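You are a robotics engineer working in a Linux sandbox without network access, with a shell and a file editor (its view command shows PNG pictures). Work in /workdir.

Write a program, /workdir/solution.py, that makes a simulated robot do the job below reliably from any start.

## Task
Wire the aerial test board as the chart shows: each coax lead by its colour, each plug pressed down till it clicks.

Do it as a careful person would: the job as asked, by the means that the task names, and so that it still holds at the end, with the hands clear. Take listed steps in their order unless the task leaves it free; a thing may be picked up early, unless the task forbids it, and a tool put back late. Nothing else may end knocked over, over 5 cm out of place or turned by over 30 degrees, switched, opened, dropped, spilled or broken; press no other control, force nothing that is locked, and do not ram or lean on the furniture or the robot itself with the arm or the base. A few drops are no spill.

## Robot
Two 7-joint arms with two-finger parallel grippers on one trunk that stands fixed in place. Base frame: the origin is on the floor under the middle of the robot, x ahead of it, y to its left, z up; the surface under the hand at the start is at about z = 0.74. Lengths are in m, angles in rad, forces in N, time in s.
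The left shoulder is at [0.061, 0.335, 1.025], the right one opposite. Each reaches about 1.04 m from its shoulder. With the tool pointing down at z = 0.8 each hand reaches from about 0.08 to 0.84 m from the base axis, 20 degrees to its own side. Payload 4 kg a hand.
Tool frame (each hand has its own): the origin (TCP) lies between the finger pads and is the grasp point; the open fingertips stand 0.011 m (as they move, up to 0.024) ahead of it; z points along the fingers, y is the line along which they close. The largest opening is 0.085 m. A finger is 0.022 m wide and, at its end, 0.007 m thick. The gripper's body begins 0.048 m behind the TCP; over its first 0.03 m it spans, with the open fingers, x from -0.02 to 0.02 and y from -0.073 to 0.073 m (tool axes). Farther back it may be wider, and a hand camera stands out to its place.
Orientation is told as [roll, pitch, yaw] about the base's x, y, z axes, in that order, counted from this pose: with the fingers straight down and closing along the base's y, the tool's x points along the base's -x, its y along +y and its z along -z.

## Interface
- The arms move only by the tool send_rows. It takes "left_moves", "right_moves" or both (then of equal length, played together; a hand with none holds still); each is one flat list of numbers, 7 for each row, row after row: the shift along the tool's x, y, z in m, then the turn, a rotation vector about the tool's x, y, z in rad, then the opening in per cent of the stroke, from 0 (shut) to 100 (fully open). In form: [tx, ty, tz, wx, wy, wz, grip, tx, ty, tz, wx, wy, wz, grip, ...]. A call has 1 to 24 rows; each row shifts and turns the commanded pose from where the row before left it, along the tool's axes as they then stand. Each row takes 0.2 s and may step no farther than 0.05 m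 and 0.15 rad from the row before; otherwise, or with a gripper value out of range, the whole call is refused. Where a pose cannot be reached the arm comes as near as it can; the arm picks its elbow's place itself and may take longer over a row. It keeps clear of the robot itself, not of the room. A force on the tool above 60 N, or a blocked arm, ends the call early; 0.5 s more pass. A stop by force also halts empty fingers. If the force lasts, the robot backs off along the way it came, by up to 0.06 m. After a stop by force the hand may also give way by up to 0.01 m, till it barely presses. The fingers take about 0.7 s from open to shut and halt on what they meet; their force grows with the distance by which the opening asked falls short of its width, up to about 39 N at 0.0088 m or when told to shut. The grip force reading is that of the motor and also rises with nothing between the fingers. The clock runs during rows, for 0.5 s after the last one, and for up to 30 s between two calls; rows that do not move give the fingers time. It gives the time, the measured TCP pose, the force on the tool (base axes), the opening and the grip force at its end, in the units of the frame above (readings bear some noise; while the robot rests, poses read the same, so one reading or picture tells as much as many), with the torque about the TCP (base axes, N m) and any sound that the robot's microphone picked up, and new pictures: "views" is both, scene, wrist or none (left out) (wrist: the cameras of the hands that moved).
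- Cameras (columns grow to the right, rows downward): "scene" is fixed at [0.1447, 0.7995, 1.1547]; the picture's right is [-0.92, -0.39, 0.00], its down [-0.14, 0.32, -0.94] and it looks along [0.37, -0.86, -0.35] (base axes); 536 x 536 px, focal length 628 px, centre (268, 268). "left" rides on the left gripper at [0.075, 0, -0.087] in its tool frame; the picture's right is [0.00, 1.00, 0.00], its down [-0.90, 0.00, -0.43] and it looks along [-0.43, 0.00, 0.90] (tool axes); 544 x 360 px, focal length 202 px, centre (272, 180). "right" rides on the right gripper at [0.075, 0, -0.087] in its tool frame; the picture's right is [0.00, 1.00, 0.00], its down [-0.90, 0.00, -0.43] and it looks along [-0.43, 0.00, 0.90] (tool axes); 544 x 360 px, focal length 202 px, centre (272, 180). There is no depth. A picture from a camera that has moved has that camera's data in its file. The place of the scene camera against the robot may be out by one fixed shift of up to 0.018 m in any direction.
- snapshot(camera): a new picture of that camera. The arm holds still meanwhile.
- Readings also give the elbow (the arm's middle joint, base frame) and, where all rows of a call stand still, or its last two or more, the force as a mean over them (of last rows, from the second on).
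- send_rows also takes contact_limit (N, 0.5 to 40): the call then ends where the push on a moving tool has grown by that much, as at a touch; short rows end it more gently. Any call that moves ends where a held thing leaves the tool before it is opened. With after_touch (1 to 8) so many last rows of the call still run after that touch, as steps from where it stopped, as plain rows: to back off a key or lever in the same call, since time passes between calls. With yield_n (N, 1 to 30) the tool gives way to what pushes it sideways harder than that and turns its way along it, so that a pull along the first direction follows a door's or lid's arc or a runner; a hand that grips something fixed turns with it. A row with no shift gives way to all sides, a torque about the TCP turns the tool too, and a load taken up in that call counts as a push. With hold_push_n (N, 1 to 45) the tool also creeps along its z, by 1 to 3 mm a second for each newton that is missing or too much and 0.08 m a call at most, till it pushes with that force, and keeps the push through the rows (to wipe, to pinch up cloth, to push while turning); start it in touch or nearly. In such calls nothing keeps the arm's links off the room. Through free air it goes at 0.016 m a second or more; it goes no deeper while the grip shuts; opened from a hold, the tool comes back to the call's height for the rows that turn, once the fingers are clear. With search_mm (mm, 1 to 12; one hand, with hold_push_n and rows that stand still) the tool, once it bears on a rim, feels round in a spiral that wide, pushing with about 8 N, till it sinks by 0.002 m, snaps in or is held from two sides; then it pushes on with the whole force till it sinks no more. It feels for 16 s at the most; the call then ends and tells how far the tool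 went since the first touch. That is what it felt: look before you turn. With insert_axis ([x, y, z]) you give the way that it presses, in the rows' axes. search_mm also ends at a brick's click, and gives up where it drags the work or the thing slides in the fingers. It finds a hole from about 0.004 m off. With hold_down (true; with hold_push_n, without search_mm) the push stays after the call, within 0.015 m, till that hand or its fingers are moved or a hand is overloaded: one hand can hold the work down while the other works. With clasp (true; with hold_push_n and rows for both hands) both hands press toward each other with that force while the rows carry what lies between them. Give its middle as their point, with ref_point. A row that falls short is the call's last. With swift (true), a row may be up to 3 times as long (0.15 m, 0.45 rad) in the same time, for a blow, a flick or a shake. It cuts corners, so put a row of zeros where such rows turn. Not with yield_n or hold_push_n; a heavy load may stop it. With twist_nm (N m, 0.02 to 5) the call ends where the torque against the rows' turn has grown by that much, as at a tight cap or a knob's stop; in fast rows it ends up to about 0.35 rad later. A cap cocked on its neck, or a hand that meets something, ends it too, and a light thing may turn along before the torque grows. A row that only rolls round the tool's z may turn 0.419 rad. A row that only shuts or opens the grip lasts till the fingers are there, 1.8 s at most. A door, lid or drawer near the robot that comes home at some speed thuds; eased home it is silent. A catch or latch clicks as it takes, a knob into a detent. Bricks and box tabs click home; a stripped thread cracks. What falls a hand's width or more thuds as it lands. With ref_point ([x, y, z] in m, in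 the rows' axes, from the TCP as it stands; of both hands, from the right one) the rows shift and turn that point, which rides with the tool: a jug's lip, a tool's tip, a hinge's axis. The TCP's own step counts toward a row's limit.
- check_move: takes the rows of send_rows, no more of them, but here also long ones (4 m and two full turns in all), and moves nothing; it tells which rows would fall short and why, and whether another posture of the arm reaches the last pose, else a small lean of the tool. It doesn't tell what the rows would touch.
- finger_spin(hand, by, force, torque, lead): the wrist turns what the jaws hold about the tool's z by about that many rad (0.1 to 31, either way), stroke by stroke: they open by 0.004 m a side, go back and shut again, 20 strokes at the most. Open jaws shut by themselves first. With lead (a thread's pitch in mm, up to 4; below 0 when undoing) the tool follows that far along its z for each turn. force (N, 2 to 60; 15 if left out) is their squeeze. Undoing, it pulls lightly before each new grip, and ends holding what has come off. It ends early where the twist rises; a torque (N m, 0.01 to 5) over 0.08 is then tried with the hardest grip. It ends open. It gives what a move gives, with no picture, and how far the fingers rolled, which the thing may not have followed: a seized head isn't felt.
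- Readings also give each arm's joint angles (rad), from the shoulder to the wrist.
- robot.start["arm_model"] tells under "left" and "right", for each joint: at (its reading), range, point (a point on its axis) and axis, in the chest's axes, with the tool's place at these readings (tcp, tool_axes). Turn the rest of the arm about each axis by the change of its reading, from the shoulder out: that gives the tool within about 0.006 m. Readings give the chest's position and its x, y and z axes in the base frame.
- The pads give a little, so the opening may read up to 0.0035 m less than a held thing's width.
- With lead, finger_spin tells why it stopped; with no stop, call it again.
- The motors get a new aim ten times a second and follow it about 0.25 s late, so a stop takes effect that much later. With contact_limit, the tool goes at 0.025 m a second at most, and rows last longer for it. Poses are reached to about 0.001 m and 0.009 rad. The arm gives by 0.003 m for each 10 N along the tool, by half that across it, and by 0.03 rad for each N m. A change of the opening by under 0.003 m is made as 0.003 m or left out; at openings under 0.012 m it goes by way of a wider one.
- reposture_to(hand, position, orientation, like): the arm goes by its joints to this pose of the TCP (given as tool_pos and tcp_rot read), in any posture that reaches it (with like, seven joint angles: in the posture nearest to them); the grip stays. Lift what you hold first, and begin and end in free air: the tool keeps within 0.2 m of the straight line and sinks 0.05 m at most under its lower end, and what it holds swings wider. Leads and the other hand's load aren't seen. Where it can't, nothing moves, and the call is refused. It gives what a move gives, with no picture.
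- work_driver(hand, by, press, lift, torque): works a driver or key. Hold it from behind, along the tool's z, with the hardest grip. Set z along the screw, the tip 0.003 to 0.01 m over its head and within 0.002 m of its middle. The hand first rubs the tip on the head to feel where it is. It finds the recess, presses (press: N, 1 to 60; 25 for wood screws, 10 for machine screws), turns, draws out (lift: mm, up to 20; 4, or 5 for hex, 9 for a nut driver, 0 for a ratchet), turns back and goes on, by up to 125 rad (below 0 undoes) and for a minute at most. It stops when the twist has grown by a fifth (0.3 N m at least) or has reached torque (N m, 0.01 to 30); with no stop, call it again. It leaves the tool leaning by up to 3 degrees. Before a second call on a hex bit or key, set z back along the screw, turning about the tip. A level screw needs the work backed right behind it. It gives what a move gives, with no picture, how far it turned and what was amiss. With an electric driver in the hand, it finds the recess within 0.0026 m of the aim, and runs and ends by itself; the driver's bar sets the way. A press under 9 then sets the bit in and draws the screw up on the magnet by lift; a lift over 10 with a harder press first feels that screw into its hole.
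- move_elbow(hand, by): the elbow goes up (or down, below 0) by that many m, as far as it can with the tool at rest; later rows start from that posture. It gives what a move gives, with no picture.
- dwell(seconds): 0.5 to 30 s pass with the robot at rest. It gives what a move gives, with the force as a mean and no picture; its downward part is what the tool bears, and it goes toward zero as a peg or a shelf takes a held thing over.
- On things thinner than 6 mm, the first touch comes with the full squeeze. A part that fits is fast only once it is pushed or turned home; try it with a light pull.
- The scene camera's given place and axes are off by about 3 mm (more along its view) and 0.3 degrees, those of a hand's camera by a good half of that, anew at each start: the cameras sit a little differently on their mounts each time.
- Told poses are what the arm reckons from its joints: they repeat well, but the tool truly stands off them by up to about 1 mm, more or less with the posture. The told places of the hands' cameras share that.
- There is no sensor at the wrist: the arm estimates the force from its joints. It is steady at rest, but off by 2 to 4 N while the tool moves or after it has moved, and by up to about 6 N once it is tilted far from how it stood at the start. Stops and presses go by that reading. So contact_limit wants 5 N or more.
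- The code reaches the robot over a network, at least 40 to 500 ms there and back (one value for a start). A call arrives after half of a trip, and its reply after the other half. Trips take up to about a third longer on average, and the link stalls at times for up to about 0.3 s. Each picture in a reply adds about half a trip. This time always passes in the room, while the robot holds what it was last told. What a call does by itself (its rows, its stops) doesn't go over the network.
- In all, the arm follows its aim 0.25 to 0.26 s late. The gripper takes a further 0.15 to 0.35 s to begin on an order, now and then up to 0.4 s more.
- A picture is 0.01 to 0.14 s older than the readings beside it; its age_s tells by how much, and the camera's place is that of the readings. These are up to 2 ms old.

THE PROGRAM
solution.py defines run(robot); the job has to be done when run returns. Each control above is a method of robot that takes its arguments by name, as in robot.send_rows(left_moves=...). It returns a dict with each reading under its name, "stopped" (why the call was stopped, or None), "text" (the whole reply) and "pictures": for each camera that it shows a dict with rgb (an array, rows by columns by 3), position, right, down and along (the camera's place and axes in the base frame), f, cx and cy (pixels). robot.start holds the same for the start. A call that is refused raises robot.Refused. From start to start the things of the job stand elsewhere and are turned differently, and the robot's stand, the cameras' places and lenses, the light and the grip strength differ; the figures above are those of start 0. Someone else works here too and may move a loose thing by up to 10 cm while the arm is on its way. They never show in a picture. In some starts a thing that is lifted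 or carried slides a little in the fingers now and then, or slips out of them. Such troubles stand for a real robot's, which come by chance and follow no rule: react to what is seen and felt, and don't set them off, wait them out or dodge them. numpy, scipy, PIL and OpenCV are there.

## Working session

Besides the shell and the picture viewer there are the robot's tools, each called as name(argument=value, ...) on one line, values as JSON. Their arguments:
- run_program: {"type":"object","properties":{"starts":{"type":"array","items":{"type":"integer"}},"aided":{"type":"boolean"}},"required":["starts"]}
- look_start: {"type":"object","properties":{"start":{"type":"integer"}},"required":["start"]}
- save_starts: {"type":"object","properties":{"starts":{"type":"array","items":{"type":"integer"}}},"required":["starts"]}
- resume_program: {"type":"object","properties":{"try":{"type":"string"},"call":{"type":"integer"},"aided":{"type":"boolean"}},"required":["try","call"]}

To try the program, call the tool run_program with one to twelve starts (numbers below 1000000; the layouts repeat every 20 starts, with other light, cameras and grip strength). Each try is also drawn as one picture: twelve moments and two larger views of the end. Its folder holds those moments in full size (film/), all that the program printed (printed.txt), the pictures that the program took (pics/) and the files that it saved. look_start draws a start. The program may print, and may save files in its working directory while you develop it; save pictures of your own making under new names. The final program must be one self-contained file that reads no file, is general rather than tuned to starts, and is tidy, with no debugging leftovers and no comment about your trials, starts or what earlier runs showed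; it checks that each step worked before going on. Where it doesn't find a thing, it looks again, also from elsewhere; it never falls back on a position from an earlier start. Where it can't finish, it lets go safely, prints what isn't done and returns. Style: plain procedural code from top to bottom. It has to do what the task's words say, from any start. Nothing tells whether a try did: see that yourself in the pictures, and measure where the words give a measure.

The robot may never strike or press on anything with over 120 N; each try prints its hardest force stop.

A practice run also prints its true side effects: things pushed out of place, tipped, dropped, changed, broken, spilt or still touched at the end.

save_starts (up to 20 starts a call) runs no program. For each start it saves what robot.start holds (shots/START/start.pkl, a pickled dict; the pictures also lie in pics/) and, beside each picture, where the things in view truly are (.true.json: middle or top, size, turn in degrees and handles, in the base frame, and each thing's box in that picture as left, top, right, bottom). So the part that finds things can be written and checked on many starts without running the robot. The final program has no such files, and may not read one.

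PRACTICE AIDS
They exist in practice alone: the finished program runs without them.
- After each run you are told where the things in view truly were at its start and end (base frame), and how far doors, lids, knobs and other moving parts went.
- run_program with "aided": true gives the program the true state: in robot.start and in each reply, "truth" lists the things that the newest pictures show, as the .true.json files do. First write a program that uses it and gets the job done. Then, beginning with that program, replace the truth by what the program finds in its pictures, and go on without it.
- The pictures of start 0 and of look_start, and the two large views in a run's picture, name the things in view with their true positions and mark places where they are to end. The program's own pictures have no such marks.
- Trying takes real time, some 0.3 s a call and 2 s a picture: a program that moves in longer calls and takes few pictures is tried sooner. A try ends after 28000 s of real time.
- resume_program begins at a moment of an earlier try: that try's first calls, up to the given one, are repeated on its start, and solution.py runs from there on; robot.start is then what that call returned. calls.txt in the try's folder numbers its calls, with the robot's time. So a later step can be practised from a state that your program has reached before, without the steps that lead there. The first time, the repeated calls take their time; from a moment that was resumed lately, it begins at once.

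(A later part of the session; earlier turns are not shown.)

```bash
cd /workdir; cat src/b_see.py
```

```text
# ---------------------------------------------------------------- pictures

def ramp(value, low, high):
    return np.clip((value - low) / (high - low), 0, 1)


def develop(picture):
    """A hand's picture, white-balanced and split into hue, saturation and brightness."""
    rgb = picture["rgb"].astype(np.float32) / 255
    height, width = rgb.shape[:2]
    clear = np.ones((height, width), np.uint8)
    outline = np.array(FINGER_OUTLINE, np.int32)
    cv2.fillPoly(clear, [outline], 0)
    cv2.fillPoly(clear, [outline * [-1, 1] + [width, 0]], 0)
    brightest, dullest = rgb.max(2), rgb.min(2)
    grey = (dullest > 0.78 * brightest) & (brightest > 0.25) & (brightest < 0.9) & (clear > 0)
    if grey.sum() > 2000:
        cast = np.median(rgb[grey] / rgb[grey].mean(1, keepdims=True), 0)
        rgb = rgb / cast.astype(np.float32)
    hue, saturation, brightness = cv2.split(cv2.cvtColor(cv2.GaussianBlur(rgb, (0, 0), 0.5), cv2.COLOR_RGB2HSV))
    axes = np.stack([picture["right"], picture["down"], picture["along"]], 1)
    return SimpleNamespace(hue=hue, saturation=saturation, brightness=brightness, grey=rgb.mean(2),
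                           clear=clear.astype(np.float32), eye=np.array(picture["position"]), axes=axes,
                           f=picture["f"], centre=np.array([picture["cx"], picture["cy"]]) - 0.5)


def remounted(view, mount):
    """The view with its camera shifted and turned by the six numbers of a mounting error."""
    place = {"eye": view.eye + view.axes @ mount[:3], "axes": view.axes @ Rotation.from_rotvec(mount[3:]).as_matrix()}
    return SimpleNamespace(**{**vars(view), **place})


def project(view, points):
    local = (points - view.eye) @ view.axes
    return view.centre + view.f * local[..., :2] / np.maximum(local[..., 2:], 1e-3)


def rays(view, pixels):
    flat = (pixels - view.centre) / view.f
    return unit(np.concatenate([flat, np.ones_like(flat[..., :1])], -1) @ view.axes.T)


def at_height(view, pixels, height):
    way = rays(view, pixels)
    return view.eye + way * (height - view.eye[2]) / np.minimum(way[..., 2:], -1e-3)


def sample(image, view, points):
    """The image's values where the points appear in it, and zero outside."""
    column, row = np.moveaxis(np.rint(np.clip(project(view, points), -1, 1e4)).astype(int), -1, 0)
    return np.pad(image, 1)[np.minimum(row + 1, image.shape[0] + 1), np.minimum(column + 1, image.shape[1] + 1)]


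def lead_mask(view, colour):
    """How surely each pixel has a lead's colour, from 0 to 1."""
    low, high = HUES[colour]
    hue = (view.hue + 30) % 360 - 30
    return (ramp(hue, low - 1.5, low + 1.5) * ramp(hue, high + 3, high - 3)
            * ramp(view.saturation, 0.15, 0.4) * ramp(view.brightness, 0.06, 0.12))


def surface_masks(view):
    """The pixels that may belong to each of the surfaces that the board and the chart are known by."""
    warm = (view.hue > 15) & (view.hue < 46)
    return {"orange": warm & (view.saturation > 0.6), "wood": warm & (view.saturation > 0.22) & (view.saturation < 0.7),
            "azure": (view.hue > 190) & (view.hue < 220) & (view.saturation > 0.3), "plain": view.saturation < 0.25}


def patch_points(patch, step):
    """A grid over a patch given as (colour, from, to, from, to, ...)."""
    first, second = (np.linspace(low, high, 2 + int((high - low) / step)) for low, high in (patch[1:3], patch[3:5]))
    return [grid.ravel() for grid in np.meshgrid(first, second)]


def match_stand(views, pattern, middle, reach):
    """The stand (x, y, yaw) within reach of the middle at which a pattern of (colour, points)
    agrees best with the views, and that agreement, 1 at the most."""
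    masks = [surface_masks(view) for view in views]
    best, steps = np.array(middle, float), np.array([0.012, 0.012, 0.09])
    for spans in (np.array(reach), steps * 1.01, steps / 2.99):
        xs, ys, yaws = (best[k] + steps[k] * np.arange(-(spans[k] // steps[k]), spans[k] // steps[k] + 1) for k in range(3))
        shifts = np.stack([grid.ravel() for grid in np.meshgrid(xs, ys, [0.0])], -1)
        scores = np.zeros((len(yaws), len(shifts)))
        for row, yaw in zip(scores, yaws):
            for colour, points in pattern:
                where = to_base((0, 0, yaw), points) + shifts[:, None]
                seen = sum(sample(view.clear, view, where).mean(1) for view in views)
                agree = sum(sample(view.clear * mask[colour], view, where).mean(1) for view, mask in zip(views, masks))
                row += np.log(agree / np.maximum(seen, 0.5) + 0.05) * (1 if colour in ("orange", "azure") else 0.4)
        row, column = np.unravel_index(scores.argmax(), scores.shape)
        best, steps = np.array([*shifts[column, :2], yaws[row]]), steps / 3
    weight = sum(1 if colour in ("orange", "azure") else 0.4 for colour, _ in pattern)
    return best, np.exp(scores.max() / weight) - 0.05


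def match_board(views):
    pattern = []
    for patch in BOARD_PATCHES:
        u, v = patch_points(patch, 0.025)
        pattern.append((patch[0], np.stack([u, v, np.full_like(u, patch[5])], -1)))
    return match_stand(views, pattern, (0.45, 0.0, 0.0), (0.2, 0.3, 0.4))


def match_chart(views, middle, reach):
    pattern = [(patch[0], on_sheet(*patch_points(patch, 0.02))) for patch in CHART_PATCHES]
    return match_stand(views, pattern, middle, reach)


def socket_pixel(view, top):
    """Where the dark disc in a bright ring that tops a socket appears, near the given point; or None."""
    step, half, slack = 0.00025, 26, 32
    line = np.arange(-half - slack, half + slack + 1) * step
    grid = top + np.stack(np.meshgrid(line, line, [0.0]), -1)[:, :, 0]
    if sample(view.clear, view, grid[slack:-slack, slack:-slack]).min() == 0:
        return None
    pixels = project(view, grid).astype(np.float32)
    radius = np.hypot(*np.meshgrid(line[slack:-slack], line[slack:-slack])).astype(np.float32)
    patch = cv2.remap(view.grey, pixels[..., 0], pixels[..., 1], cv2.INTER_CUBIC)
    fit = np.nan_to_num(cv2.matchTemplate(patch, ramp(radius, 0.0042, 0.0052), cv2.TM_CCOEFF_NORMED,
                                          mask=np.float32(radius < 0.0062)), posinf=0)
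    row, column = np.unravel_index(fit.argmax(), fit.shape)
    return pixels[row + half, column + half] if fit.max() > 0.8 else None


def fit_board(board, views):
    """Refine the board's stand and both cameras' mounting errors on the sockets in (hand, view) pairs.

    Returns the stand, the errors and how many sightings of each hand agree with them."""
    guess = np.r_[board, np.zeros(12)]
    for _ in range(2):
        sightings = []
        for hand, view in views:
            first = 3 + 6 * HANDS.index(hand)
            for place in SOCKETS.values():
                pixel = socket_pixel(remounted(view, guess[first:first + 6]), to_base(guess[:3], place))
                if pixel is not None:
                    sightings.append((first, view, place, pixel))

        def misses(x):
            gaps = [project(remounted(view, x[first:first + 6]), to_base(x[:3], place)) - pixel
                    for first, view, place, pixel in sightings]
            return np.concatenate(gaps + [0.4 * x[3:] / np.tile([0.002] * 3 + [0.003] * 3, 2)])

        guess = least_squares(misses, guess, loss="cauchy", f_scale=0.7, x_scale=0.001).x
    close = np.hypot(*misses(guess)[:-12].reshape(-1, 2).T) < 1.2
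    counts = [sum(ok and seen[0] == first for ok, seen in zip(close, sightings)) for first in (3, 9)]
    return guess[:3], dict(zip(HANDS, guess[3:].reshape(2, 6))), dict(zip(HANDS, counts))


def read_wiring(view, chart):
    """The two sockets that the chart marks in each colour, or None where it is not plain to read."""
    names, colours = list(SOCKETS), list(HUES) * 2
    u, v, _ = np.array(list(SOCKETS.values())).T
    dots = np.stack([0.094 + 0.83 * u, 1.08 * v], -1)
    disc = np.array([(0, 0), (1, 0), (-1, 0), (0, 1), (0, -1), (0.7, 0.7), (0.7, -0.7), (-0.7, 0.7), (-0.7, -0.7)]) * 0.003
    masks = [lead_mask(view, colour) * view.clear for colour in colours]
    best, wiring = 0.6, None
    for slip in np.stack(np.meshgrid(*[np.linspace(-0.006, 0.006, 7)] * 2), -1).reshape(-1, 2):
        points = to_base(chart, on_sheet(*np.moveaxis(dots[:, None] + disc + slip, -1, 0)))
        shares = np.array([sample(mask, view, points).mean(1) for mask in masks])
        rows, columns = linear_sum_assignment(-shares)
        if shares[rows, columns].min() > best:
            best = shares[rows, columns].min()
            wiring = {colour: sorted(names[columns[row]] for row in rows if colours[row] == colour) for colour in HUES}
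    return wiring


def plug_cover(middle, axis, eye, ways, blur):
    """How far the coloured part of a plug covers each of the rays from the eye, from 0 to 1."""
    offset = middle - eye
    cos = ways @ axis
    sin = np.sqrt(np.maximum(1 - cos ** 2, 1e-4))
    beside = np.abs(np.cross(ways, axis) @ offset) / sin
    back = PLUG_MIDDLE - ((ways @ offset) * cos - offset @ axis) / sin ** 2
    squash = np.maximum(np.abs(cos), 0.15)
    outside = np.inf
    for start, end, radius in PLUG_PARTS:
        beyond = np.maximum(0, np.maximum(start - back, back - end)) * sin / squash
        reach = np.hypot(beside, beyond) + 1e-9
        outside = np.minimum(outside, (reach - radius) * reach / (np.hypot(beside, beyond / squash) + 1e-9))
    return 0.5 - 0.5 * np.tanh(outside / blur)


def plug_axis(yaw, dip):
    return np.cos(dip) * heading(yaw) - np.sin(dip) * UP


def plug_window(view, mask, middle):
    """The rays near a plug's middle that the fingers leave clear, the mask's values there and a pixel's size."""
    size = np.linalg.norm(middle - view.eye) / view.f
    span = np.arange(-int(0.045 / size), int(0.045 / size) + 1)
    pixels = np.stack(np.meshgrid(span, span), -1).reshape(-1, 2) + np.rint(project(view, middle)).astype(int)
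    pixels = pixels[np.all((pixels >= 0) & (pixels < mask.shape[::-1]), 1)]
    ways = rays(view, pixels)
    keep = (np.linalg.norm(np.cross(ways, middle - view.eye), axis=1) < 0.03) & (view.clear[pixels[:, 1], pixels[:, 0]] > 0)
    return ways[keep], mask[pixels[keep, 1], pixels[keep, 0]], size


def fit_plug(views, masks, middle, starts):
    """Fit a plug to the masks near a point, trying each (yaw, dip) in starts.  Returns it, or None.

    The plug has a middle, an axis that points to its tip, and a score: its overlap with the masks."""
    windows = [(view.eye, *plug_window(view, mask, middle)) for view, mask in zip(views, masks)]
    if min(len(window[1]) for window in windows) < 50:
        return None

    def covers(x, blur):
        return [plug_cover(x[:3], plug_axis(*x[3:]), eye, ways, max(blur, 0.7 * size)) for eye, ways, _, size in windows]

    def misses(x, blur):
        sunk = max(0, TABLE + PLUG_RADIUS - x[2])
        return np.concatenate([cover - window[2] for cover, window in zip(covers(x, blur), windows)] + [[sunk * 3000]])

    scale = [0.001] * 3 + [0.05] * 2
    rough = [least_squares(misses, np.r_[middle, start], args=(0.002,), x_scale=scale, max_nfev=12) for start in starts]
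    fine = [least_squares(misses, fit.x, args=(0,), x_scale=scale, max_nfev=15) for fit in sorted(rough, key=lambda fit: fit.cost)[:2]]
    x = min(fine, key=lambda fit: fit.cost).x
    score = min((cover * window[2]).sum() / (np.maximum(cover, window[2] * wide).sum() + 1e-6)
                for cover, wide, window in zip(covers(x, 0), [2 * near for near in covers(x, 0.004)], windows))
    if x[2] < TABLE + PLUG_RADIUS + 0.002 and abs(x[4]) < 0.09:
        x[2], x[4] = TABLE + PLUG_RADIUS, 0
    return SimpleNamespace(middle=x[:3], axis=plug_axis(*x[3:]), score=score)


def bench_mask(job, view, colour):
    """The lead's mask without the chart and without what lies beyond the bench."""
    mask = lead_mask(view, colour) * view.clear
    pixels = np.stack([columns, rows], -1)
    u, v, _ = from_base(job.board, at_height(view, pixels, TABLE + 0.02)).T
    away = (u < FRONT_EDGE - 0.08) | (u > BACK_WALL) | (v < RIGHT_WALL) | (v > LEFT_EDGE)
    for height in (0.03, 0.07, 0.11, 0.16, 0.22):
        x, y, z = from_base(job.chart, at_height(view, pixels, TABLE + height)).T
        away |= (x > z * np.tan(CHART_LEAN)) & (np.abs(y) < CHART_HALF_WIDTH - 0.015) & (view.eye[2] > TABLE + height)
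    mask[rows[away], columns[away]] = 0
    return mask


def thickness(mask):
    """Each pixel's distance from the edge of the mask, with glints filled in."""
    solid = cv2.morphologyEx(np.uint8(mask > 0.5), cv2.MORPH_CLOSE, np.ones((2, 2), np.uint8))
    return cv2.distanceTransform(solid, cv2.DIST_L2, 5)


def find_plugs(job, views, colour):
    """The loose plugs of a colour that both views show, the clearest first."""
    masks = [bench_mask(job, view, colour) for view in views]
    depths = [thickness(mask) for mask in masks]
    rows, columns = np.nonzero(depths[0] >= 2)
    pixels = np.stack([columns, rows], -1)
    points = np.concatenate([at_height(views[0], pixels, TABLE + height) for height in np.arange(PLUG_RADIUS, 0.1, 0.004)])
    radii = np.array([sample(depth, view, points) * ((points - view.eye) @ view.axes[:, 2]) / view.f
                      for view, depth in zip(views, depths)])
    likely = (radii.min(0) > 0.005) & (radii.max(0) < 0.0115)
    for name in job.seated:
        likely &= np.linalg.norm(points - socket_top(job, name) - 0.015 * UP, axis=1) > 0.02
    points, merit = points[likely], (radii.min(0) - 0.03 * points[:, 2])[likely]
    plugs = []
    for _ in range(8):
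        if len(points) == 0:
            break
        near = np.linalg.norm(points - points[merit.argmax()], axis=1) < 0.016
        level = near & (np.abs(points[:, 2] - points[merit.argmax(), 2]) < 0.001)
        middle = points[level].mean(0)
        along = np.linalg.svd(points[level] - middle, full_matrices=False)[2][0]
        yaw = np.arctan2(along[1], along[0])
        plug = fit_plug(views, masks, middle, [(yaw + turn, dip) for turn in (0, np.pi) for dip in (0, 0.8)])
        if plug and plug.score > 0.6 and all(np.linalg.norm(plug.middle - other.middle) > 0.012 for other in plugs):
            plugs.append(plug)
            near |= np.linalg.norm(np.cross(unit(points - views[0].eye), plug.middle - views[0].eye), axis=1) < 0.012
        points, merit = points[~near], merit[~near]
    return sorted(plugs, key=lambda plug: -plug.score)[:2]


def table_clutter(job, view):
    """Points of the leads that lie on the table, by colour: rows of x, y and the thickness there."""
    clutter = {}
    for colour in HUES:
        depth = thickness(bench_mask(job, view, colour))
        rows, columns = np.nonzero(depth)
        pixels = np.stack([columns, rows], -1)
        keep = np.ones(len(rows), bool)
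        for name, (u0, u1, v0, v1, top) in BOXES.items():
            for height in (0, top / 2, top):
                u, v, _ = from_base(job.board, at_height(view, pixels, TABLE + height)).T
                keep &= (u < u0 - 0.003) | (u > u1 + 0.003) | (v < v0 - 0.003) | (v > v1 + 0.003)
        points = at_height(view, pixels, TABLE + 0.005)
        widest = cv2.dilate(depth, np.ones((9, 9), np.uint8))[rows, columns]
        points[:, 2] = 2 * widest * ((points - view.eye) @ view.axes[:, 2]) / view.f
        clutter[colour] = points[keep]
    return clutter
```

```bash
cd /workdir; cat lib0.py; cat t_see.py; cat vw.py; cat solution.py
```

```text
import numpy as np, cv2, pickle, time
from scipy.spatial.transform import Rotation as Rot
R0=np.diag([-1.,1,-1])
def rpy2R(r): return Rot.from_euler('xyz',r).as_matrix()@R0
def R2rpy(R): return Rot.from_matrix(R@R0).as_euler('xyz')
S={}
def note(r):
    S['last']=r; return r
def pose(h):
    r=S['last']; return np.array(r[h+'_tool_pos']),rpy2R(r[h+'_tcp_rot'])
def rows_to(p0,Ra,p1,Rb,grip,step=0.04,turn=0.13,n=None):
    w=Rot.from_matrix(Ra.T@Rb).as_rotvec()
    if n is None: n=max(1,int(np.ceil(max(np.linalg.norm(p1-p0)/step,np.linalg.norm(w)/turn))))
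    out=[];R=Ra.copy()
    for i in range(n):
        out.append(list(R.T@(p1-p0)/n)+list(w/n)+[grip]); R=R@Rot.from_rotvec(w/n).as_matrix()
    return out
def go(robot,h,p,R=None,grip=100,step=0.04,turn=0.13,views='none',**kw):
    p0,Ra=pose(h)
    if R is None: R=Ra
    rows=rows_to(p0,Ra,np.array(p,float),R,grip,step,turn)
    for i in range(0,len(rows),24):
        last=i+24>=len(rows)
        r=note(robot.send_rows(**{h+'_moves':[float(x) for row in rows[i:i+24] for x in row]},**({'views':views} if last and views!='none' else {}),**kw))
        if r['stopped']: print('STOP',r['stopped']); break
    q,Rq=pose(h)
    print(h,'t',r['time_s'],'err',np.round((q-p)*1000,1),np.round(Rot.from_matrix(Rq@R.T).as_rotvec(),3),'F',r[h+'_ft_force'],'gap',r[h+'_finger_gap'],'q',r[h+'_joint angles'])
    return r
def snap(robot,c,name):
    r=robot.snapshot(camera=c)
    pickle.dump(dict(pic=r['pictures'][c],last={k:v for k,v in S['last'].items() if k!='pictures'},truth=r.get('truth')),open(name+'.pkl','wb'))
    return r
def D(*a): return rpy2R(np.radians(a))
def ray(c,u,v):
    d=c['along']+(u-c['cx'])/c['f']*c['right']+(v-c['cy'])/c['f']*c['down']; return d/np.linalg.norm(d)
def proj(c,P):
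    d=np.asarray(P)-c['position']; z=d@c['along']
    return np.stack([c['cx']+c['f']*(d@c['right'])/z,c['cy']+c['f']*(d@c['down'])/z],-1)
def onz(c,u,v,z):
    d=ray(c,u,v); return c['position']+d*(z-c['position'][2])/d[2]
def tri(obs):
    A=np.zeros((3,3));b=np.zeros(3)
    for c,u,v in obs:
        d=ray(c,u,v);M=np.eye(3)-np.outer(d,d);A+=M;b+=M@c['position']
    P=np.linalg.solve(A,b); return P,[np.round(proj(c,P)-[u,v],1) for c,u,v in obs]
def ld(f): return pickle.load(open(f,'rb'))['pic']
def ortho(c,x0,x1,y0,y1,z,res=0.0005):
    X,Y=np.meshgrid(np.arange(x1,x0,-res),np.arange(y1,y0,-res),indexing='ij')
    uv=proj(c,np.stack([X,Y,X*0+z],-1)).astype(np.float32)
    return cv2.remap(c['rgb'],uv[...,0]-.5,uv[...,1]-.5,cv2.INTER_CUBIC)
def axrot(a,t):
    x,y,z=a;K=np.array([[0,-z,y],[z,0,-x],[-y,x,0.]]);return np.eye(3)+np.sin(t)*K+(1-np.cos(t))*K@K
def mk_arm(st,h):
    m=st['arm_model'][h];c=np.array(st['chest position'])
    ax=np.array(m['axis']);ax/=np.linalg.norm(ax,axis=1)[:,None]
    U,_,V=np.linalg.svd(np.array(m['tool_axes']).T)
    return dict(at=np.array(m['at']),rng=np.array(m['range']),pt=np.array(m['point'])+c,ax=ax,tcp=np.array(m['tcp'])+c,R=U@V)
def fk(A,q):
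    R=np.eye(3);t=np.zeros(3);P=[];X=[]
    for i in range(7):
        P.append(R@A['pt'][i]+t);X.append(R@A['ax'][i])
        Q=axrot(A['ax'][i],q[i]-A['at'][i]);t=t+R@(A['pt'][i]-Q@A['pt'][i]);R=R@Q
    return R@A['tcp']+t,R@A['R'],np.array(P),np.array(X)
def ik(A,p,Rg,q,margin=0.05,it=60):
    q=np.array(q,float)
    for k in range(it):
        x,R,P,X=fk(A,q);e=np.r_[p-x,0.3*Rot.from_matrix(Rg@R.T).as_rotvec()]
        if np.linalg.norm(e)<3e-4: return q,True
        J=np.vstack([np.cross(X,x-P).T,0.3*X.T])
        free=np.ones(7,bool)
        for _ in range(3):
            Jf=J*free;dq=Jf.T@np.linalg.solve(Jf@Jf.T+1e-4*np.eye(6),e)
            bad=((q<=A['rng'][:,0]+margin+1e-6)&(dq<0))|((q>=A['rng'][:,1]-margin-1e-6)&(dq>0))
            if not bad.any():break
            free&=~bad
        dq*=min(1,0.4/ (np.abs(dq).max()+1e-9))
        q=np.clip(q+dq,A['rng'][:,0]+margin,A['rng'][:,1]-margin)
    return q,False
def look_R(eye,target,yaw=None):
    d=np.array(target)-np.array(eye);d/=np.linalg.norm(d)
    if yaw is None: yaw=np.arctan2(d[1],d[0])
    hz=np.array([np.cos(yaw),np.sin(yaw),0]);t=np.arctan2(d@hz,-d[2])
    R=rpy2R([0,-(t-np.radians(25.6)),yaw])
    return np.array(eye)-R@np.array([0.075,0,-0.087]),R
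def plugs(r,col):
    return [(t['centre'],t['yaw'],t['tilt']) for t in r['truth'] if t['name']==col+' coax plug']
def grasp_pose(c,yaw,a,back=0.003,clear=0.0012,z0=0.74):
    a=np.radians(a);ps=np.radians(yaw+90);f=np.array([np.cos(ps),np.sin(ps),0])
    R=rpy2R([0,a,ps]);corner=np.array([c[0],c[1],z0+clear])+back*f
    return corner-R@np.array([-0.011,0,0.0238]),R
def brief(r,h):
    return ' | '.join(l for l in r['text'].split('\n') if not l.startswith(('left_','right_','chest','left j','right j')))+f" p{r[h+'_tool_pos']} F{r[h+'_ft_force']} gap{r[h+'_finger_gap']}"
def place(tip_t,ax_t,tip,yaw):
    b=np.degrees(np.arctan2(ax_t[0],ax_t[2]));R=D(0,-b,yaw);return np.array(tip)-R@tip_t,R
CMD={}
LOG=open('log.txt','a')
def log(*a): print(*a,file=LOG,flush=True)
def mv(robot,h,p,R=None,grip=0,step=0.04,turn=0.13,still=0,**kw):
    p0,Ra=CMD.get(h) or pose(h)
    if R is None: R=Ra
    p=np.array(p,float)
    rows=rows_to(p0,Ra,p,R,grip,step,turn)+[[0]*6+[grip]]*still
    for i in range(0,len(rows),24):
        r=note(robot.send_rows(**{h+'_moves':[float(x) for row in rows[i:i+24] for x in row]},**kw))
        if r['stopped']: break
    CMD[h]=pose(h) if r['stopped'] else (p,R)
    return r
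def RZ(t): c,s=np.cos(t),np.sin(t);o=0*t;return np.stack([np.stack([c,-s,o],-1),np.stack([s,c,o],-1),np.stack([o,o,o+1],-1)],-2)
def RY(t): c,s=np.cos(t),np.sin(t);o=0*t;return np.stack([np.stack([c,o,s],-1),np.stack([o,o+1,o],-1),np.stack([-s,o,c],-1)],-2)
def arm2(st,h):
    A=mk_arm(st,h);x,R,P,X=fk(A,np.zeros(7))
    A.update(sign=np.round(X[:,1]+X[:,2]),Rz=R,S=np.r_[P[0,:2],P[1,2]],up=P[3,2]-P[1,2],fore=P[5,2]-P[3,2],hand=x[2]-P[5,2])
    return A
def wrap(a): return (a+np.pi)%(2*np.pi)-np.pi
def zyz(M):
    a=np.arctan2(M[:,1,2],M[:,0,2]);b=np.arccos(np.clip(M[:,2,2],-1,1));c=np.arctan2(M[:,2,1],-M[:,2,0])
    return np.stack([a,b,c],1),np.stack([a+np.pi,-b,c+np.pi],1)
def postures(A,p,R,n=48):
    W=p-A['hand']*R[:,2];d=W-A['S'];L=np.linalg.norm(d);e=d/L
    c4=(L*L-A['up']**2-A['fore']**2)/(2*A['up']*A['fore'])
    if abs(c4)>=1: return np.zeros((0,7)),np.zeros((0,3))
    q4=np.arccos(c4);al=np.arctan2(A['fore']*np.sin(q4),A['up']+A['fore']*c4)
    u=np.array([0,0,1.])-e*e[2];u/=np.linalg.norm(u);v=np.cross(e,u);s=np.linspace(-2.1,2.1,n)[:,None]
    o=np.cos(s)*u+np.sin(s)*v;z=np.cos(al)*e+np.sin(al)*o;x=np.sin(al)*e-np.cos(al)*o
    U=np.stack([x,np.cross(z,x),z],-1);Wr=(U@RY(np.array(q4))).transpose(0,2,1)@R@A['Rz'].T
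    Q=np.vstack([np.c_[a,np.full(n,q4),b] for a in zyz(U) for b in zyz(Wr)])
    return wrap(Q*A['sign']),np.tile(A['S']+A['up']*z,(4,1))
exec(open('src/a_head.py').read()+open('src/b_see.py').read())
import pickle,json,time,sys
np.set_printoptions(precision=3,suppress=True,linewidth=170)
for i in map(int,sys.argv[1:]):
    s=pickle.load(open(f'shots/{i}/start.pkl','rb'));V=[develop(s['pictures'][h]) for h in HANDS];t=time.time()
    b,sc=match_board(V);t1=time.time()-t
    b2,m,n=fit_board(b,list(zip(HANDS,V)))
    th=[t for c in('left','right','scene') for t in json.load(open(f'shots/{i}/pics/000_{c}.true.json'))['things']]
    ch=[t for t in th if 'chart' in t['name']]
    c,cs=match_chart(V,(b2[0]+0.25,b2[1],0),(0.1,0.22,0.35))
    ct=None
    if ch: y=np.radians(ch[0]['yaw']+90);ct=np.r_[(ch[0]['centre']-0.096*heading(y))[:2],y]
    print(i,b,'%.2f'%sc,b2,list(map(int,n.values())),'chart',c,'%.2f'%cs,ct,'%.1f %.1f'%(t1,time.time()-t))
import sys,pickle,cv2,numpy as np
# usage: vw.py scale cols file[:x0,y0,x1,y1] ...
sc=float(sys.argv[1]); cols=int(sys.argv[2]); ims=[]
for a in sys.argv[3:]:
    f,*c=a.split(':')
    im=pickle.load(open(f,'rb'))['pic']['rgb'][...,::-1] if f.endswith('pkl') else cv2.imread(f)
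    if c:
        x0,y0,x1,y1=map(int,c[0].split(',')); im=im[y0:y1,x0:x1]
    im=cv2.resize(im,None,fx=sc,fy=sc,interpolation=cv2.INTER_CUBIC if sc>1 else cv2.INTER_AREA)
    cv2.putText(im,f.split('/')[-1][:-4],(3,14),0,0.5,(0,255,255),1)
    ims.append(im)
H=max(i.shape[0] for i in ims);W=max(i.shape[1] for i in ims)
ims=[np.pad(i,((0,H-i.shape[0]),(0,W-i.shape[1]),(0,0))) for i in ims]
while len(ims)%cols: ims.append(ims[0]*0)
cv2.imwrite('/workdir/v/v.png',np.vstack([np.hstack(ims[i:i+cols]) for i in range(0,len(ims),cols)]))
exec(open('/workdir/lib0.py').read())
def run(robot):
    st=note(robot.start);arms={h:arm2(st,h) for h in ('left','right')}
    def rp(h,p,R,**kw):
        A=arms[h];q0=np.array(S['last'][h+'_joint angles']);p=np.array(p)
        Q,E=postures(A,p,R);ok=np.all((Q>A['rng'][:,0]+.05)&(Q<A['rng'][:,1]-.05),1)
        c=np.linalg.norm(Q-q0,axis=1)+9*~ok+np.maximum(0,1.25-E[:,2])*3;q=Q[c.argmin()];t=S['last']['time_s']
        try: r=note(robot.reposture_to(hand=h,position=list(p),orientation=list(R2rpy(R)),like=list(q)))
        except robot.Refused as e: log('REF',e);return
        log(h,'dt %.1f dq %.2f'%(r['time_s']-t,np.abs(q-q0).max()),'err',np.round((pose(h)[0]-p)*1e3,1),'q-like',np.round(r[h+'_joint angles']-q,2),brief(r,h)[:100])
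    def view(h,eye,target,yaw,name):
        rp(h,*look_R(eye,target,np.radians(yaw)));snap(robot,h,name)
    rp('left',[0.4,0.45,1.05],D(0,0,0))
    c=np.array([0.53,-0.085,0.77])
    view('right',[0.42,-0.085,1.0],c,0,'r0')
    view('right',[0.55,-0.085,1.02],c+[0.04,0,0],0,'r1')
    view('right',[0.50,-0.20,0.98],c+[0,0.03,0],60,'r2')
    view('right',[0.50,0.04,0.98],c+[0,-0.03,0],-60,'r3')
    view('right',[0.55,-0.10,1.0],c+[0,0.06,0],100,'r4')
    view('right',[0.52,-0.085,1.03],[0.80,-0.085,0.92],0,'r5')
    view('right',[0.55,-0.2,1.05],[0.80,-0.085,0.92],20,'r6')
    view('right',[0.35,-0.35,1.1],[0.60,-0.7,0.75],-45,'r7')
    view('right',[0.45,-0.25,1.1],[0.15,0,0.9],120,'r8')
    for k in range(5): rp('right',[0.4,-0.3+0.04*k,0.95],D(0,40-20*k,30))
    rp('right',[0.4,-0.1,0.95],D(0,0,0));mv(robot,'right',[0.4,-0.1,0.95],D(0,0,0),grip=18)
    log(S['last']['right_joint angles'])
    view('left',[0.41,0.2,1.03],[0.39,-0.1,1.06],-90,'l0')
    rp('right',[0.4,-0.1,0.95],D(0,0,-90));snap(robot,'left','l1')
    CMD.clear();mv(robot,'right',[0.4,-0.1,0.95],D(0,0,-90),grip=40);snap(robot,'left','l2')
```

```bash
cd /workdir; python3 vw.py 1 2 runs/009_start0/r0.pkl runs/009_start0/r1.pkl runs/009_start0/r5.pkl runs/009_start0/r6.pkl runs/009_start0/r7.pkl runs/009_start0/r2.pkl; python3 -c "
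import pickle
s=pickle.load(open('shots/0/start.pkl','rb'));print(s.keys());print(s['arm_model']['left']); print(s['pictures']['left'].keys())
import json;print(json.load(open('shots/0/pics/000_left.true.json')))"
```

```text
dict_keys(['stopped', 'text', 'time_s', 'left_tool_pos', 'left_tcp_rot', 'left_ft_force', 'left_wrist_torque', 'left_finger_gap', 'left_grasp_force', 'left_joint angles', 'left_elbow', 'right_tool_pos', 'right_tcp_rot', 'right_ft_force', 'right_wrist_torque', 'right_finger_gap', 'right_grasp_force', 'right_joint angles', 'right_elbow', 'chest position', 'chest axes', 'pictures', 'arm_model'])
{'at': [0.10577, 0.30927, -0.50824, 1.3933, 0.14923, 1.47707, 2.53369], 'range': [[-3.05433, 3.05433], [-2.19911, 2.19911], [-3.05433, 3.05433], [0.03491, 2.53073], [-3.05433, 3.05433], [-2.04204, 2.04204], [-3.05433, 3.05433]], 'point': [[0.06, 0.33, -0.1284], [0.0606, 0.3353, 0.0], [0.1249, 0.3349, 0.2004], [0.185, 0.3229, 0.4017], [0.3519, 0.1992, 0.3832], [0.4384, 0.1389, 0.3733], [0.4383, 0.1387, 0.2059]], 'axis': [[0.0, 0.0, -1.0], [0.1056, 0.9944, 0.0], [0.3026, -0.0321, 0.9526], [0.5532, 0.8198, -0.1481], [0.8174, -0.5685, -0.0935], [0.571, 0.821, -0.0001], [0.0001, -0.0001, -1.0]], 'slides': [False, False, False, False, False, False, False], 'tcp': [0.4383, 0.1387, 0.0638], 'tool_axes': [[-1.0, -0.0001, -0.0001], [-0.0001, 1.0, -0.0001], [0.0001, -0.0001, -1.0]]}
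dict_keys(['position', 'right', 'down', 'along', 'f', 'cx', 'cy', 'age_s', 'rgb'])
{'time_s': 0.0, 'things': [{'name': 'yellow coax lead', 'centre': [0.466, 0.191, 0.743], 'corners': [[0.388, 0.206, 0.747], [0.392, 0.162, 0.747], [0.525, 0.181, 0.742], [0.526, 0.212, 0.742]], 'top_z': 0.748, 'box': [283, 98, 311, 166]}, {'name': 'yellow coax plug', 'centre': [0.365, 0.203, 0.747], 'size': [0.015, 0.015, 0.048], 'yaw': -84.0, 'tilt': 90, 'foot_top_z': [0.74, 0.755], 'box': [302, 70, 310, 98]}, {'name': 'yellow coax plug', 'centre': [0.369, 0.16, 0.747], 'size': [0.015, 0.015, 0.048], 'yaw': -84.0, 'tilt': 90, 'foot_top_z': [0.74, 0.755], 'box': [279, 73, 287, 101]}, {'name': 'green coax lead', 'centre': [0.573, 0.23, 0.743], 'corners': [[0.497, 0.207, 0.747], [0.521, 0.17, 0.747], [0.632, 0.247, 0.742], [0.617, 0.276, 0.742]], 'top_z': 0.748, 'box': [286, 152, 329, 204]}, {'name': 'green coax plug', 'centre': [0.478, 0.194, 0.747], 'size': [0.015, 0.015, 0.048], 'yaw': -57.0, 'tilt': 90, 'foot_top_z': [0.74, 0.755], 'box': [290, 132, 304, 152]}, {'name': 'green coax plug', 'centre': [0.502, 0.157, 0.747], 'size': [0.015, 0.015, 0.048], 'yaw': -57.0, 'tilt': 90, 'foot_top_z': [0.74, 0.755], 'box': [273, 143, 287, 163]}, {'name': 'red coax lead', 'centre': [0.609, 0.338, 0.743], 'corners': [[0.531, 0.349, 0.747], [0.657, 0.296, 0.742], [0.671, 0.327, 0.742], [0.548, 0.39, 0.747]], 'top_z': 0.748, 'box': [332, 166, 381, 217]}, {'name': 'red coax plug', 'centre': [0.527, 0.399, 0.747], 'size': [0.015, 0.015, 0.048], 'yaw': -114.0, 'tilt': 90, 'foot_top_z': [0.74, 0.755], 'box': [379, 154, 396, 174]}, {'name': 'red coax plug', 'centre': [0.51, 0.358, 0.747], 'size': [0.015, 0.015, 0.048], 'yaw': -114.0, 'tilt': 90, 'foot_top_z': [0.74, 0.755], 'box': [363, 147, 379, 167]}, {'name':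 'blue coax lead', 'centre': [0.525, -0.473, 0.743], 'corners': [[0.448, -0.491, 0.747], [0.586, -0.49, 0.742], [0.591, -0.46, 0.742], [0.45, -0.447, 0.747]], 'top_z': 0.748, 'box': [0, 140, 26, 190]}, {'name': 'blue coax plug', 'centre': [0.427, -0.446, 0.747], 'size': [0.015, 0.015, 0.048], 'yaw': -93.0, 'tilt': 90, 'foot_top_z': [0.74, 0.755]}, {'name': 'blue coax plug', 'centre': [0.425, -0.49, 0.747], 'size': [0.015, 0.015, 0.048], 'yaw': -93.0, 'tilt': 90, 'foot_top_z': [0.74, 0.755]}, {'name': 'purple coax lead', 'centre': [0.454, -0.272, 0.75], 'corners': [[0.393, -0.275, 0.747], [0.504, -0.304, 0.745], [0.514, -0.272, 0.754], [0.375, -0.235, 0.747]], 'top_z': 0.757, 'box': [61, 90, 87, 161]}, {'name': 'purple coax plug', 'centre': [0.354, -0.245, 0.747], 'size': [0.015, 0.015, 0.048], 'yaw': -65.0, 'tilt': 90, 'foot_top_z': [0.74, 0.755], 'box': [55, 63, 80, 90]}, {'name': 'purple coax plug', 'centre': [0.372, -0.285, 0.747], 'size': [0.015, 0.015, 0.048], 'yaw': -65.0, 'tilt': 90, 'foot_top_z': [0.74, 0.755], 'box': [38, 74, 64, 101]}, {'name': 'wiring chart', 'centre': [0.78, -0.071, 0.873], 'size': [0.42, 0.193, 0.265], 'yaw': -91.0, 'tilt': 0, 'foot_top_z': [0.74, 1.005], 'box': [60, 218, 272, 360]}]}
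```

View /workdir/v/v.png

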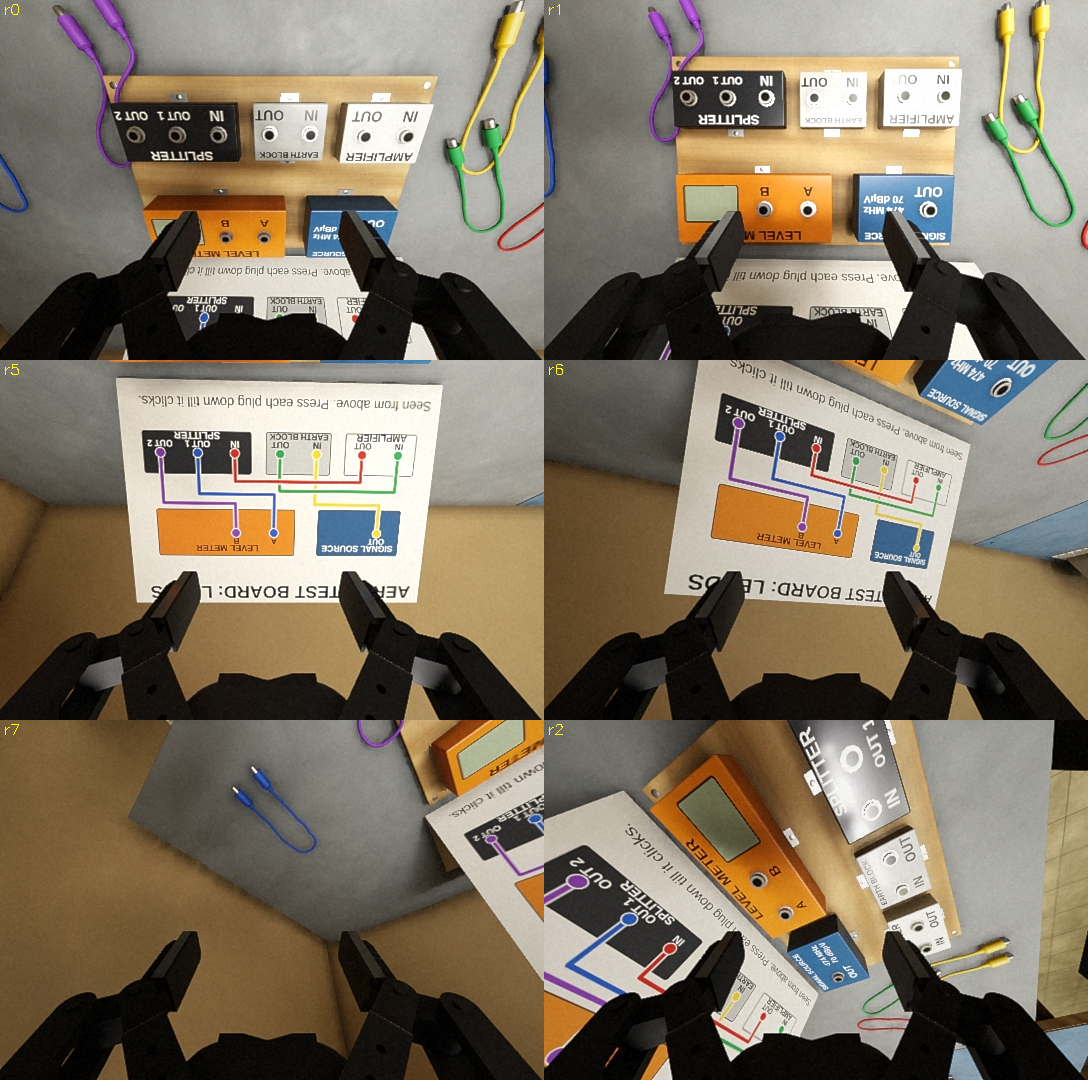

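View /workdir/start0/pics/000_scene.png

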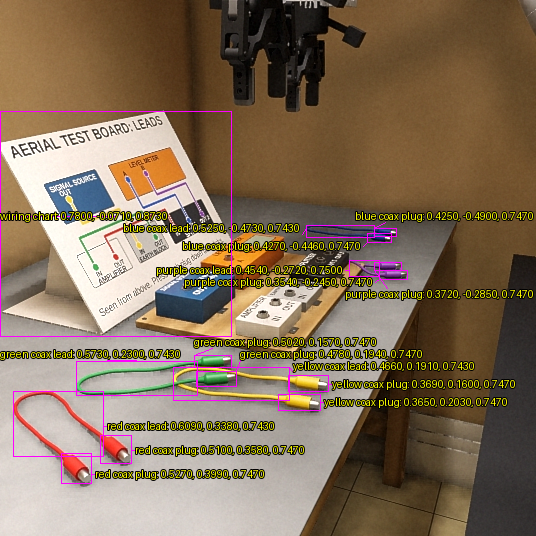

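```bash
cd /workdir; python3 vw.py 1 2 runs/009_start0/r8.pkl runs/009_start0/l0.pkl runs/009_start0/l1.pkl runs/009_start0/l2.pkl; ls runs/009_start0 runs/009_start0/film; cat runs/009_start0/log.txt | cut -c1-200 | head -30
```

```text
runs/009_start0:
calls.txt
film
film.png
l0.pkl
l1.pkl
l2.pkl
log.txt
pics
printed.txt
r0.pkl
r1.pkl
r2.pkl
r3.pkl
r4.pkl
r5.pkl
r6.pkl
r7.pkl
r8.pkl
solution.py

runs/009_start0/film:
00_0s.png
01_6s.png
02_14s.png
03_32s.png
04_37s.png
05_45s.png
06_50s.png
07_55s.png
08_61s.png
09_79s.png
10_89s.png
11_92s.png
left dt 4.5 dq 1.48 err [0.3 0.  0. ] q-like [ 0.04  0.13 -0.08 -0.03  0.13  0.06 -0.12] time_s: 4.5 p[0.4003, 0.45, 1.05] F[-1.2, -3.1, -1.6] gap0.0852
right dt 1.9 dq 0.30 err [-0.1  0.5 -0.6] q-like [ 0.01  0.02  0.01 -0.02  0.01 -0.   -0.  ] time_s: 6.4 p[0.4948, -0.0845, 0.9123] F[1.6, -0.9, -0.2] gap0.0852
right dt 3.9 dq 0.95 err [-0.1 -0.6  0.6] q-like [ 0.01  0.01  0.02 -0.02 -0.01  0.    0.01] time_s: 10.3 p[0.5887, -0.0856, 0.9125] F[-0.3, 1.8, -1.3] gap0.0852
right dt 4.0 dq 1.03 err [-0.2  0.2 -0.1] q-like [ 0.03 -0.    0.06 -0.02 -0.01 -0.04  0.02] time_s: 14.3 p[0.5431, -0.1248, 0.9045] F[0.8, 0.2, -1.1] gap0.0852
right dt 7.3 dq 2.07 err [-0.1  0.1  0.1] q-like [ 0.03  0.01  0.06 -0.03 -0.03 -0.02  0.02] time_s: 21.6 p[0.5443, -0.0367, 0.9071] F[1.0, -1.0, 0.9] gap0.0852
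right dt 10.2 dq 3.05 err [-0.  -0.5  0.3] q-like [ 0.01 -0.    0.03  0.   -0.02 -0.01  0.02] time_s: 31.8 p[0.5389, -0.0377, 0.9048] F[-0.4, 1.4, 0.7] gap0.0852
right dt 4.9 dq 1.27 err [-0.1 -0.4  0.1] q-like [ 0.05  0.01  0.09  0.03 -0.08  0.04  0.09] time_s: 36.7 p[0.6341, -0.0854, 1.0175] F[1.4, 1.9, 0.3] gap0.0852
right dt 3.5 dq 0.69 err [0.2 0.  0.1] q-like [ 0.01 -0.04 -0.01  0.02  0.05 -0.02 -0.03] time_s: 40.2 p[0.6564, -0.1613, 1.0298] F[1.3, 1.7, -0.7] gap0.0852
right dt 4.5 dq 1.09 err [ 0.3 -0.1  0.3] q-like [0.03 0.01 0.09 0.02 0.01 0.04 0.05] time_s: 44.7 p[0.4243, -0.4241, 1.0529] F[1.2, 2.2, -1.0] gap0.0852
right dt 5.3 dq 1.34 err [0.3 0.5 0. ] q-like [-0.06 -0.02 -0.04  0.03  0.03 -0.    0.01] time_s: 50.0 p[0.3944, -0.1528, 1.0733] F[-0.7, 0.4, 0.1] gap0.0852
right dt 5.3 dq 1.56 err [-0.2 -0.1 -0.2] q-like [ 0.02 -0.03  0.    0.03  0.02 -0.   -0.  ] time_s: 55.3 p[0.3998, -0.3001, 0.9498] F[0.0, 2.7, 1.9] gap0.0852
right dt 1.7 dq 0.24 err [ 0.  -0.2 -0.2] q-like [ 0.03 -0.04  0.    0.03  0.04 -0.01 -0.02] time_s: 57.0 p[0.4, -0.2602, 0.9498] F[-0.2, -0.7, -0.3] gap0.0852
right dt 2.0 dq 0.33 err [0.1 0.2 0.5] q-like [ 0.04 -0.04  0.03  0.03  0.04 -0.01 -0.01] time_s: 59.0 p[0.4001, -0.2198, 0.9505] F[0.4, 0.7, -1.4] gap0.0852
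right dt 2.3 dq 0.42 err [-0.1  0.1 -0.2] q-like [ 0.08 -0.08  0.06  0.03  0.09 -0.05 -0.06] time_s: 61.3 p[0.3999, -0.1799, 0.9498] F[2.0, -0.9, 0.4] gap0.0852
right dt 3.5 dq 0.85 err [ 0.4 -0.2  0. ] q-like [-0.31  0.05 -0.2   0.02  0.89  0.06 -0.83] time_s: 64.8 p[0.4004, -0.1402, 0.95] F[0.6, -0.7, -0.4] gap0.0852
right dt 5.0 dq 1.40 err [ 0.7 -0.1 -0.3] q-like [ 0.04 -0.02  0.04  0.03  0.02  0.    0.01] time_s: 69.8 p[0.4007, -0.1001, 0.9497] F[-0.4, -0.1, 0.1] gap0.0852
[1.471, 0.714, 1.471, 1.805, -0.74, 1.332, -2.96]
left dt 7.7 dq 2.31 err [-0.1  0.  -0.4] q-like [ 0.03  0.03  0.03 -0.02  0.02  0.    0.01] time_s: 79.3 p[0.4099, 0.0927, 1.0705] F[0.0, 0.9, -2.8] gap0.0852
right dt 9.7 dq 2.59 err [ 0.4 -0.3 -0.1] q-like [-0.05 -0.   -0.    0.03  0.01  0.03  0.03] time_s: 89.0 p[0.4004, -0.1003, 0.9499] F[1.0, 0.8, 0.5] gap0.0156
```

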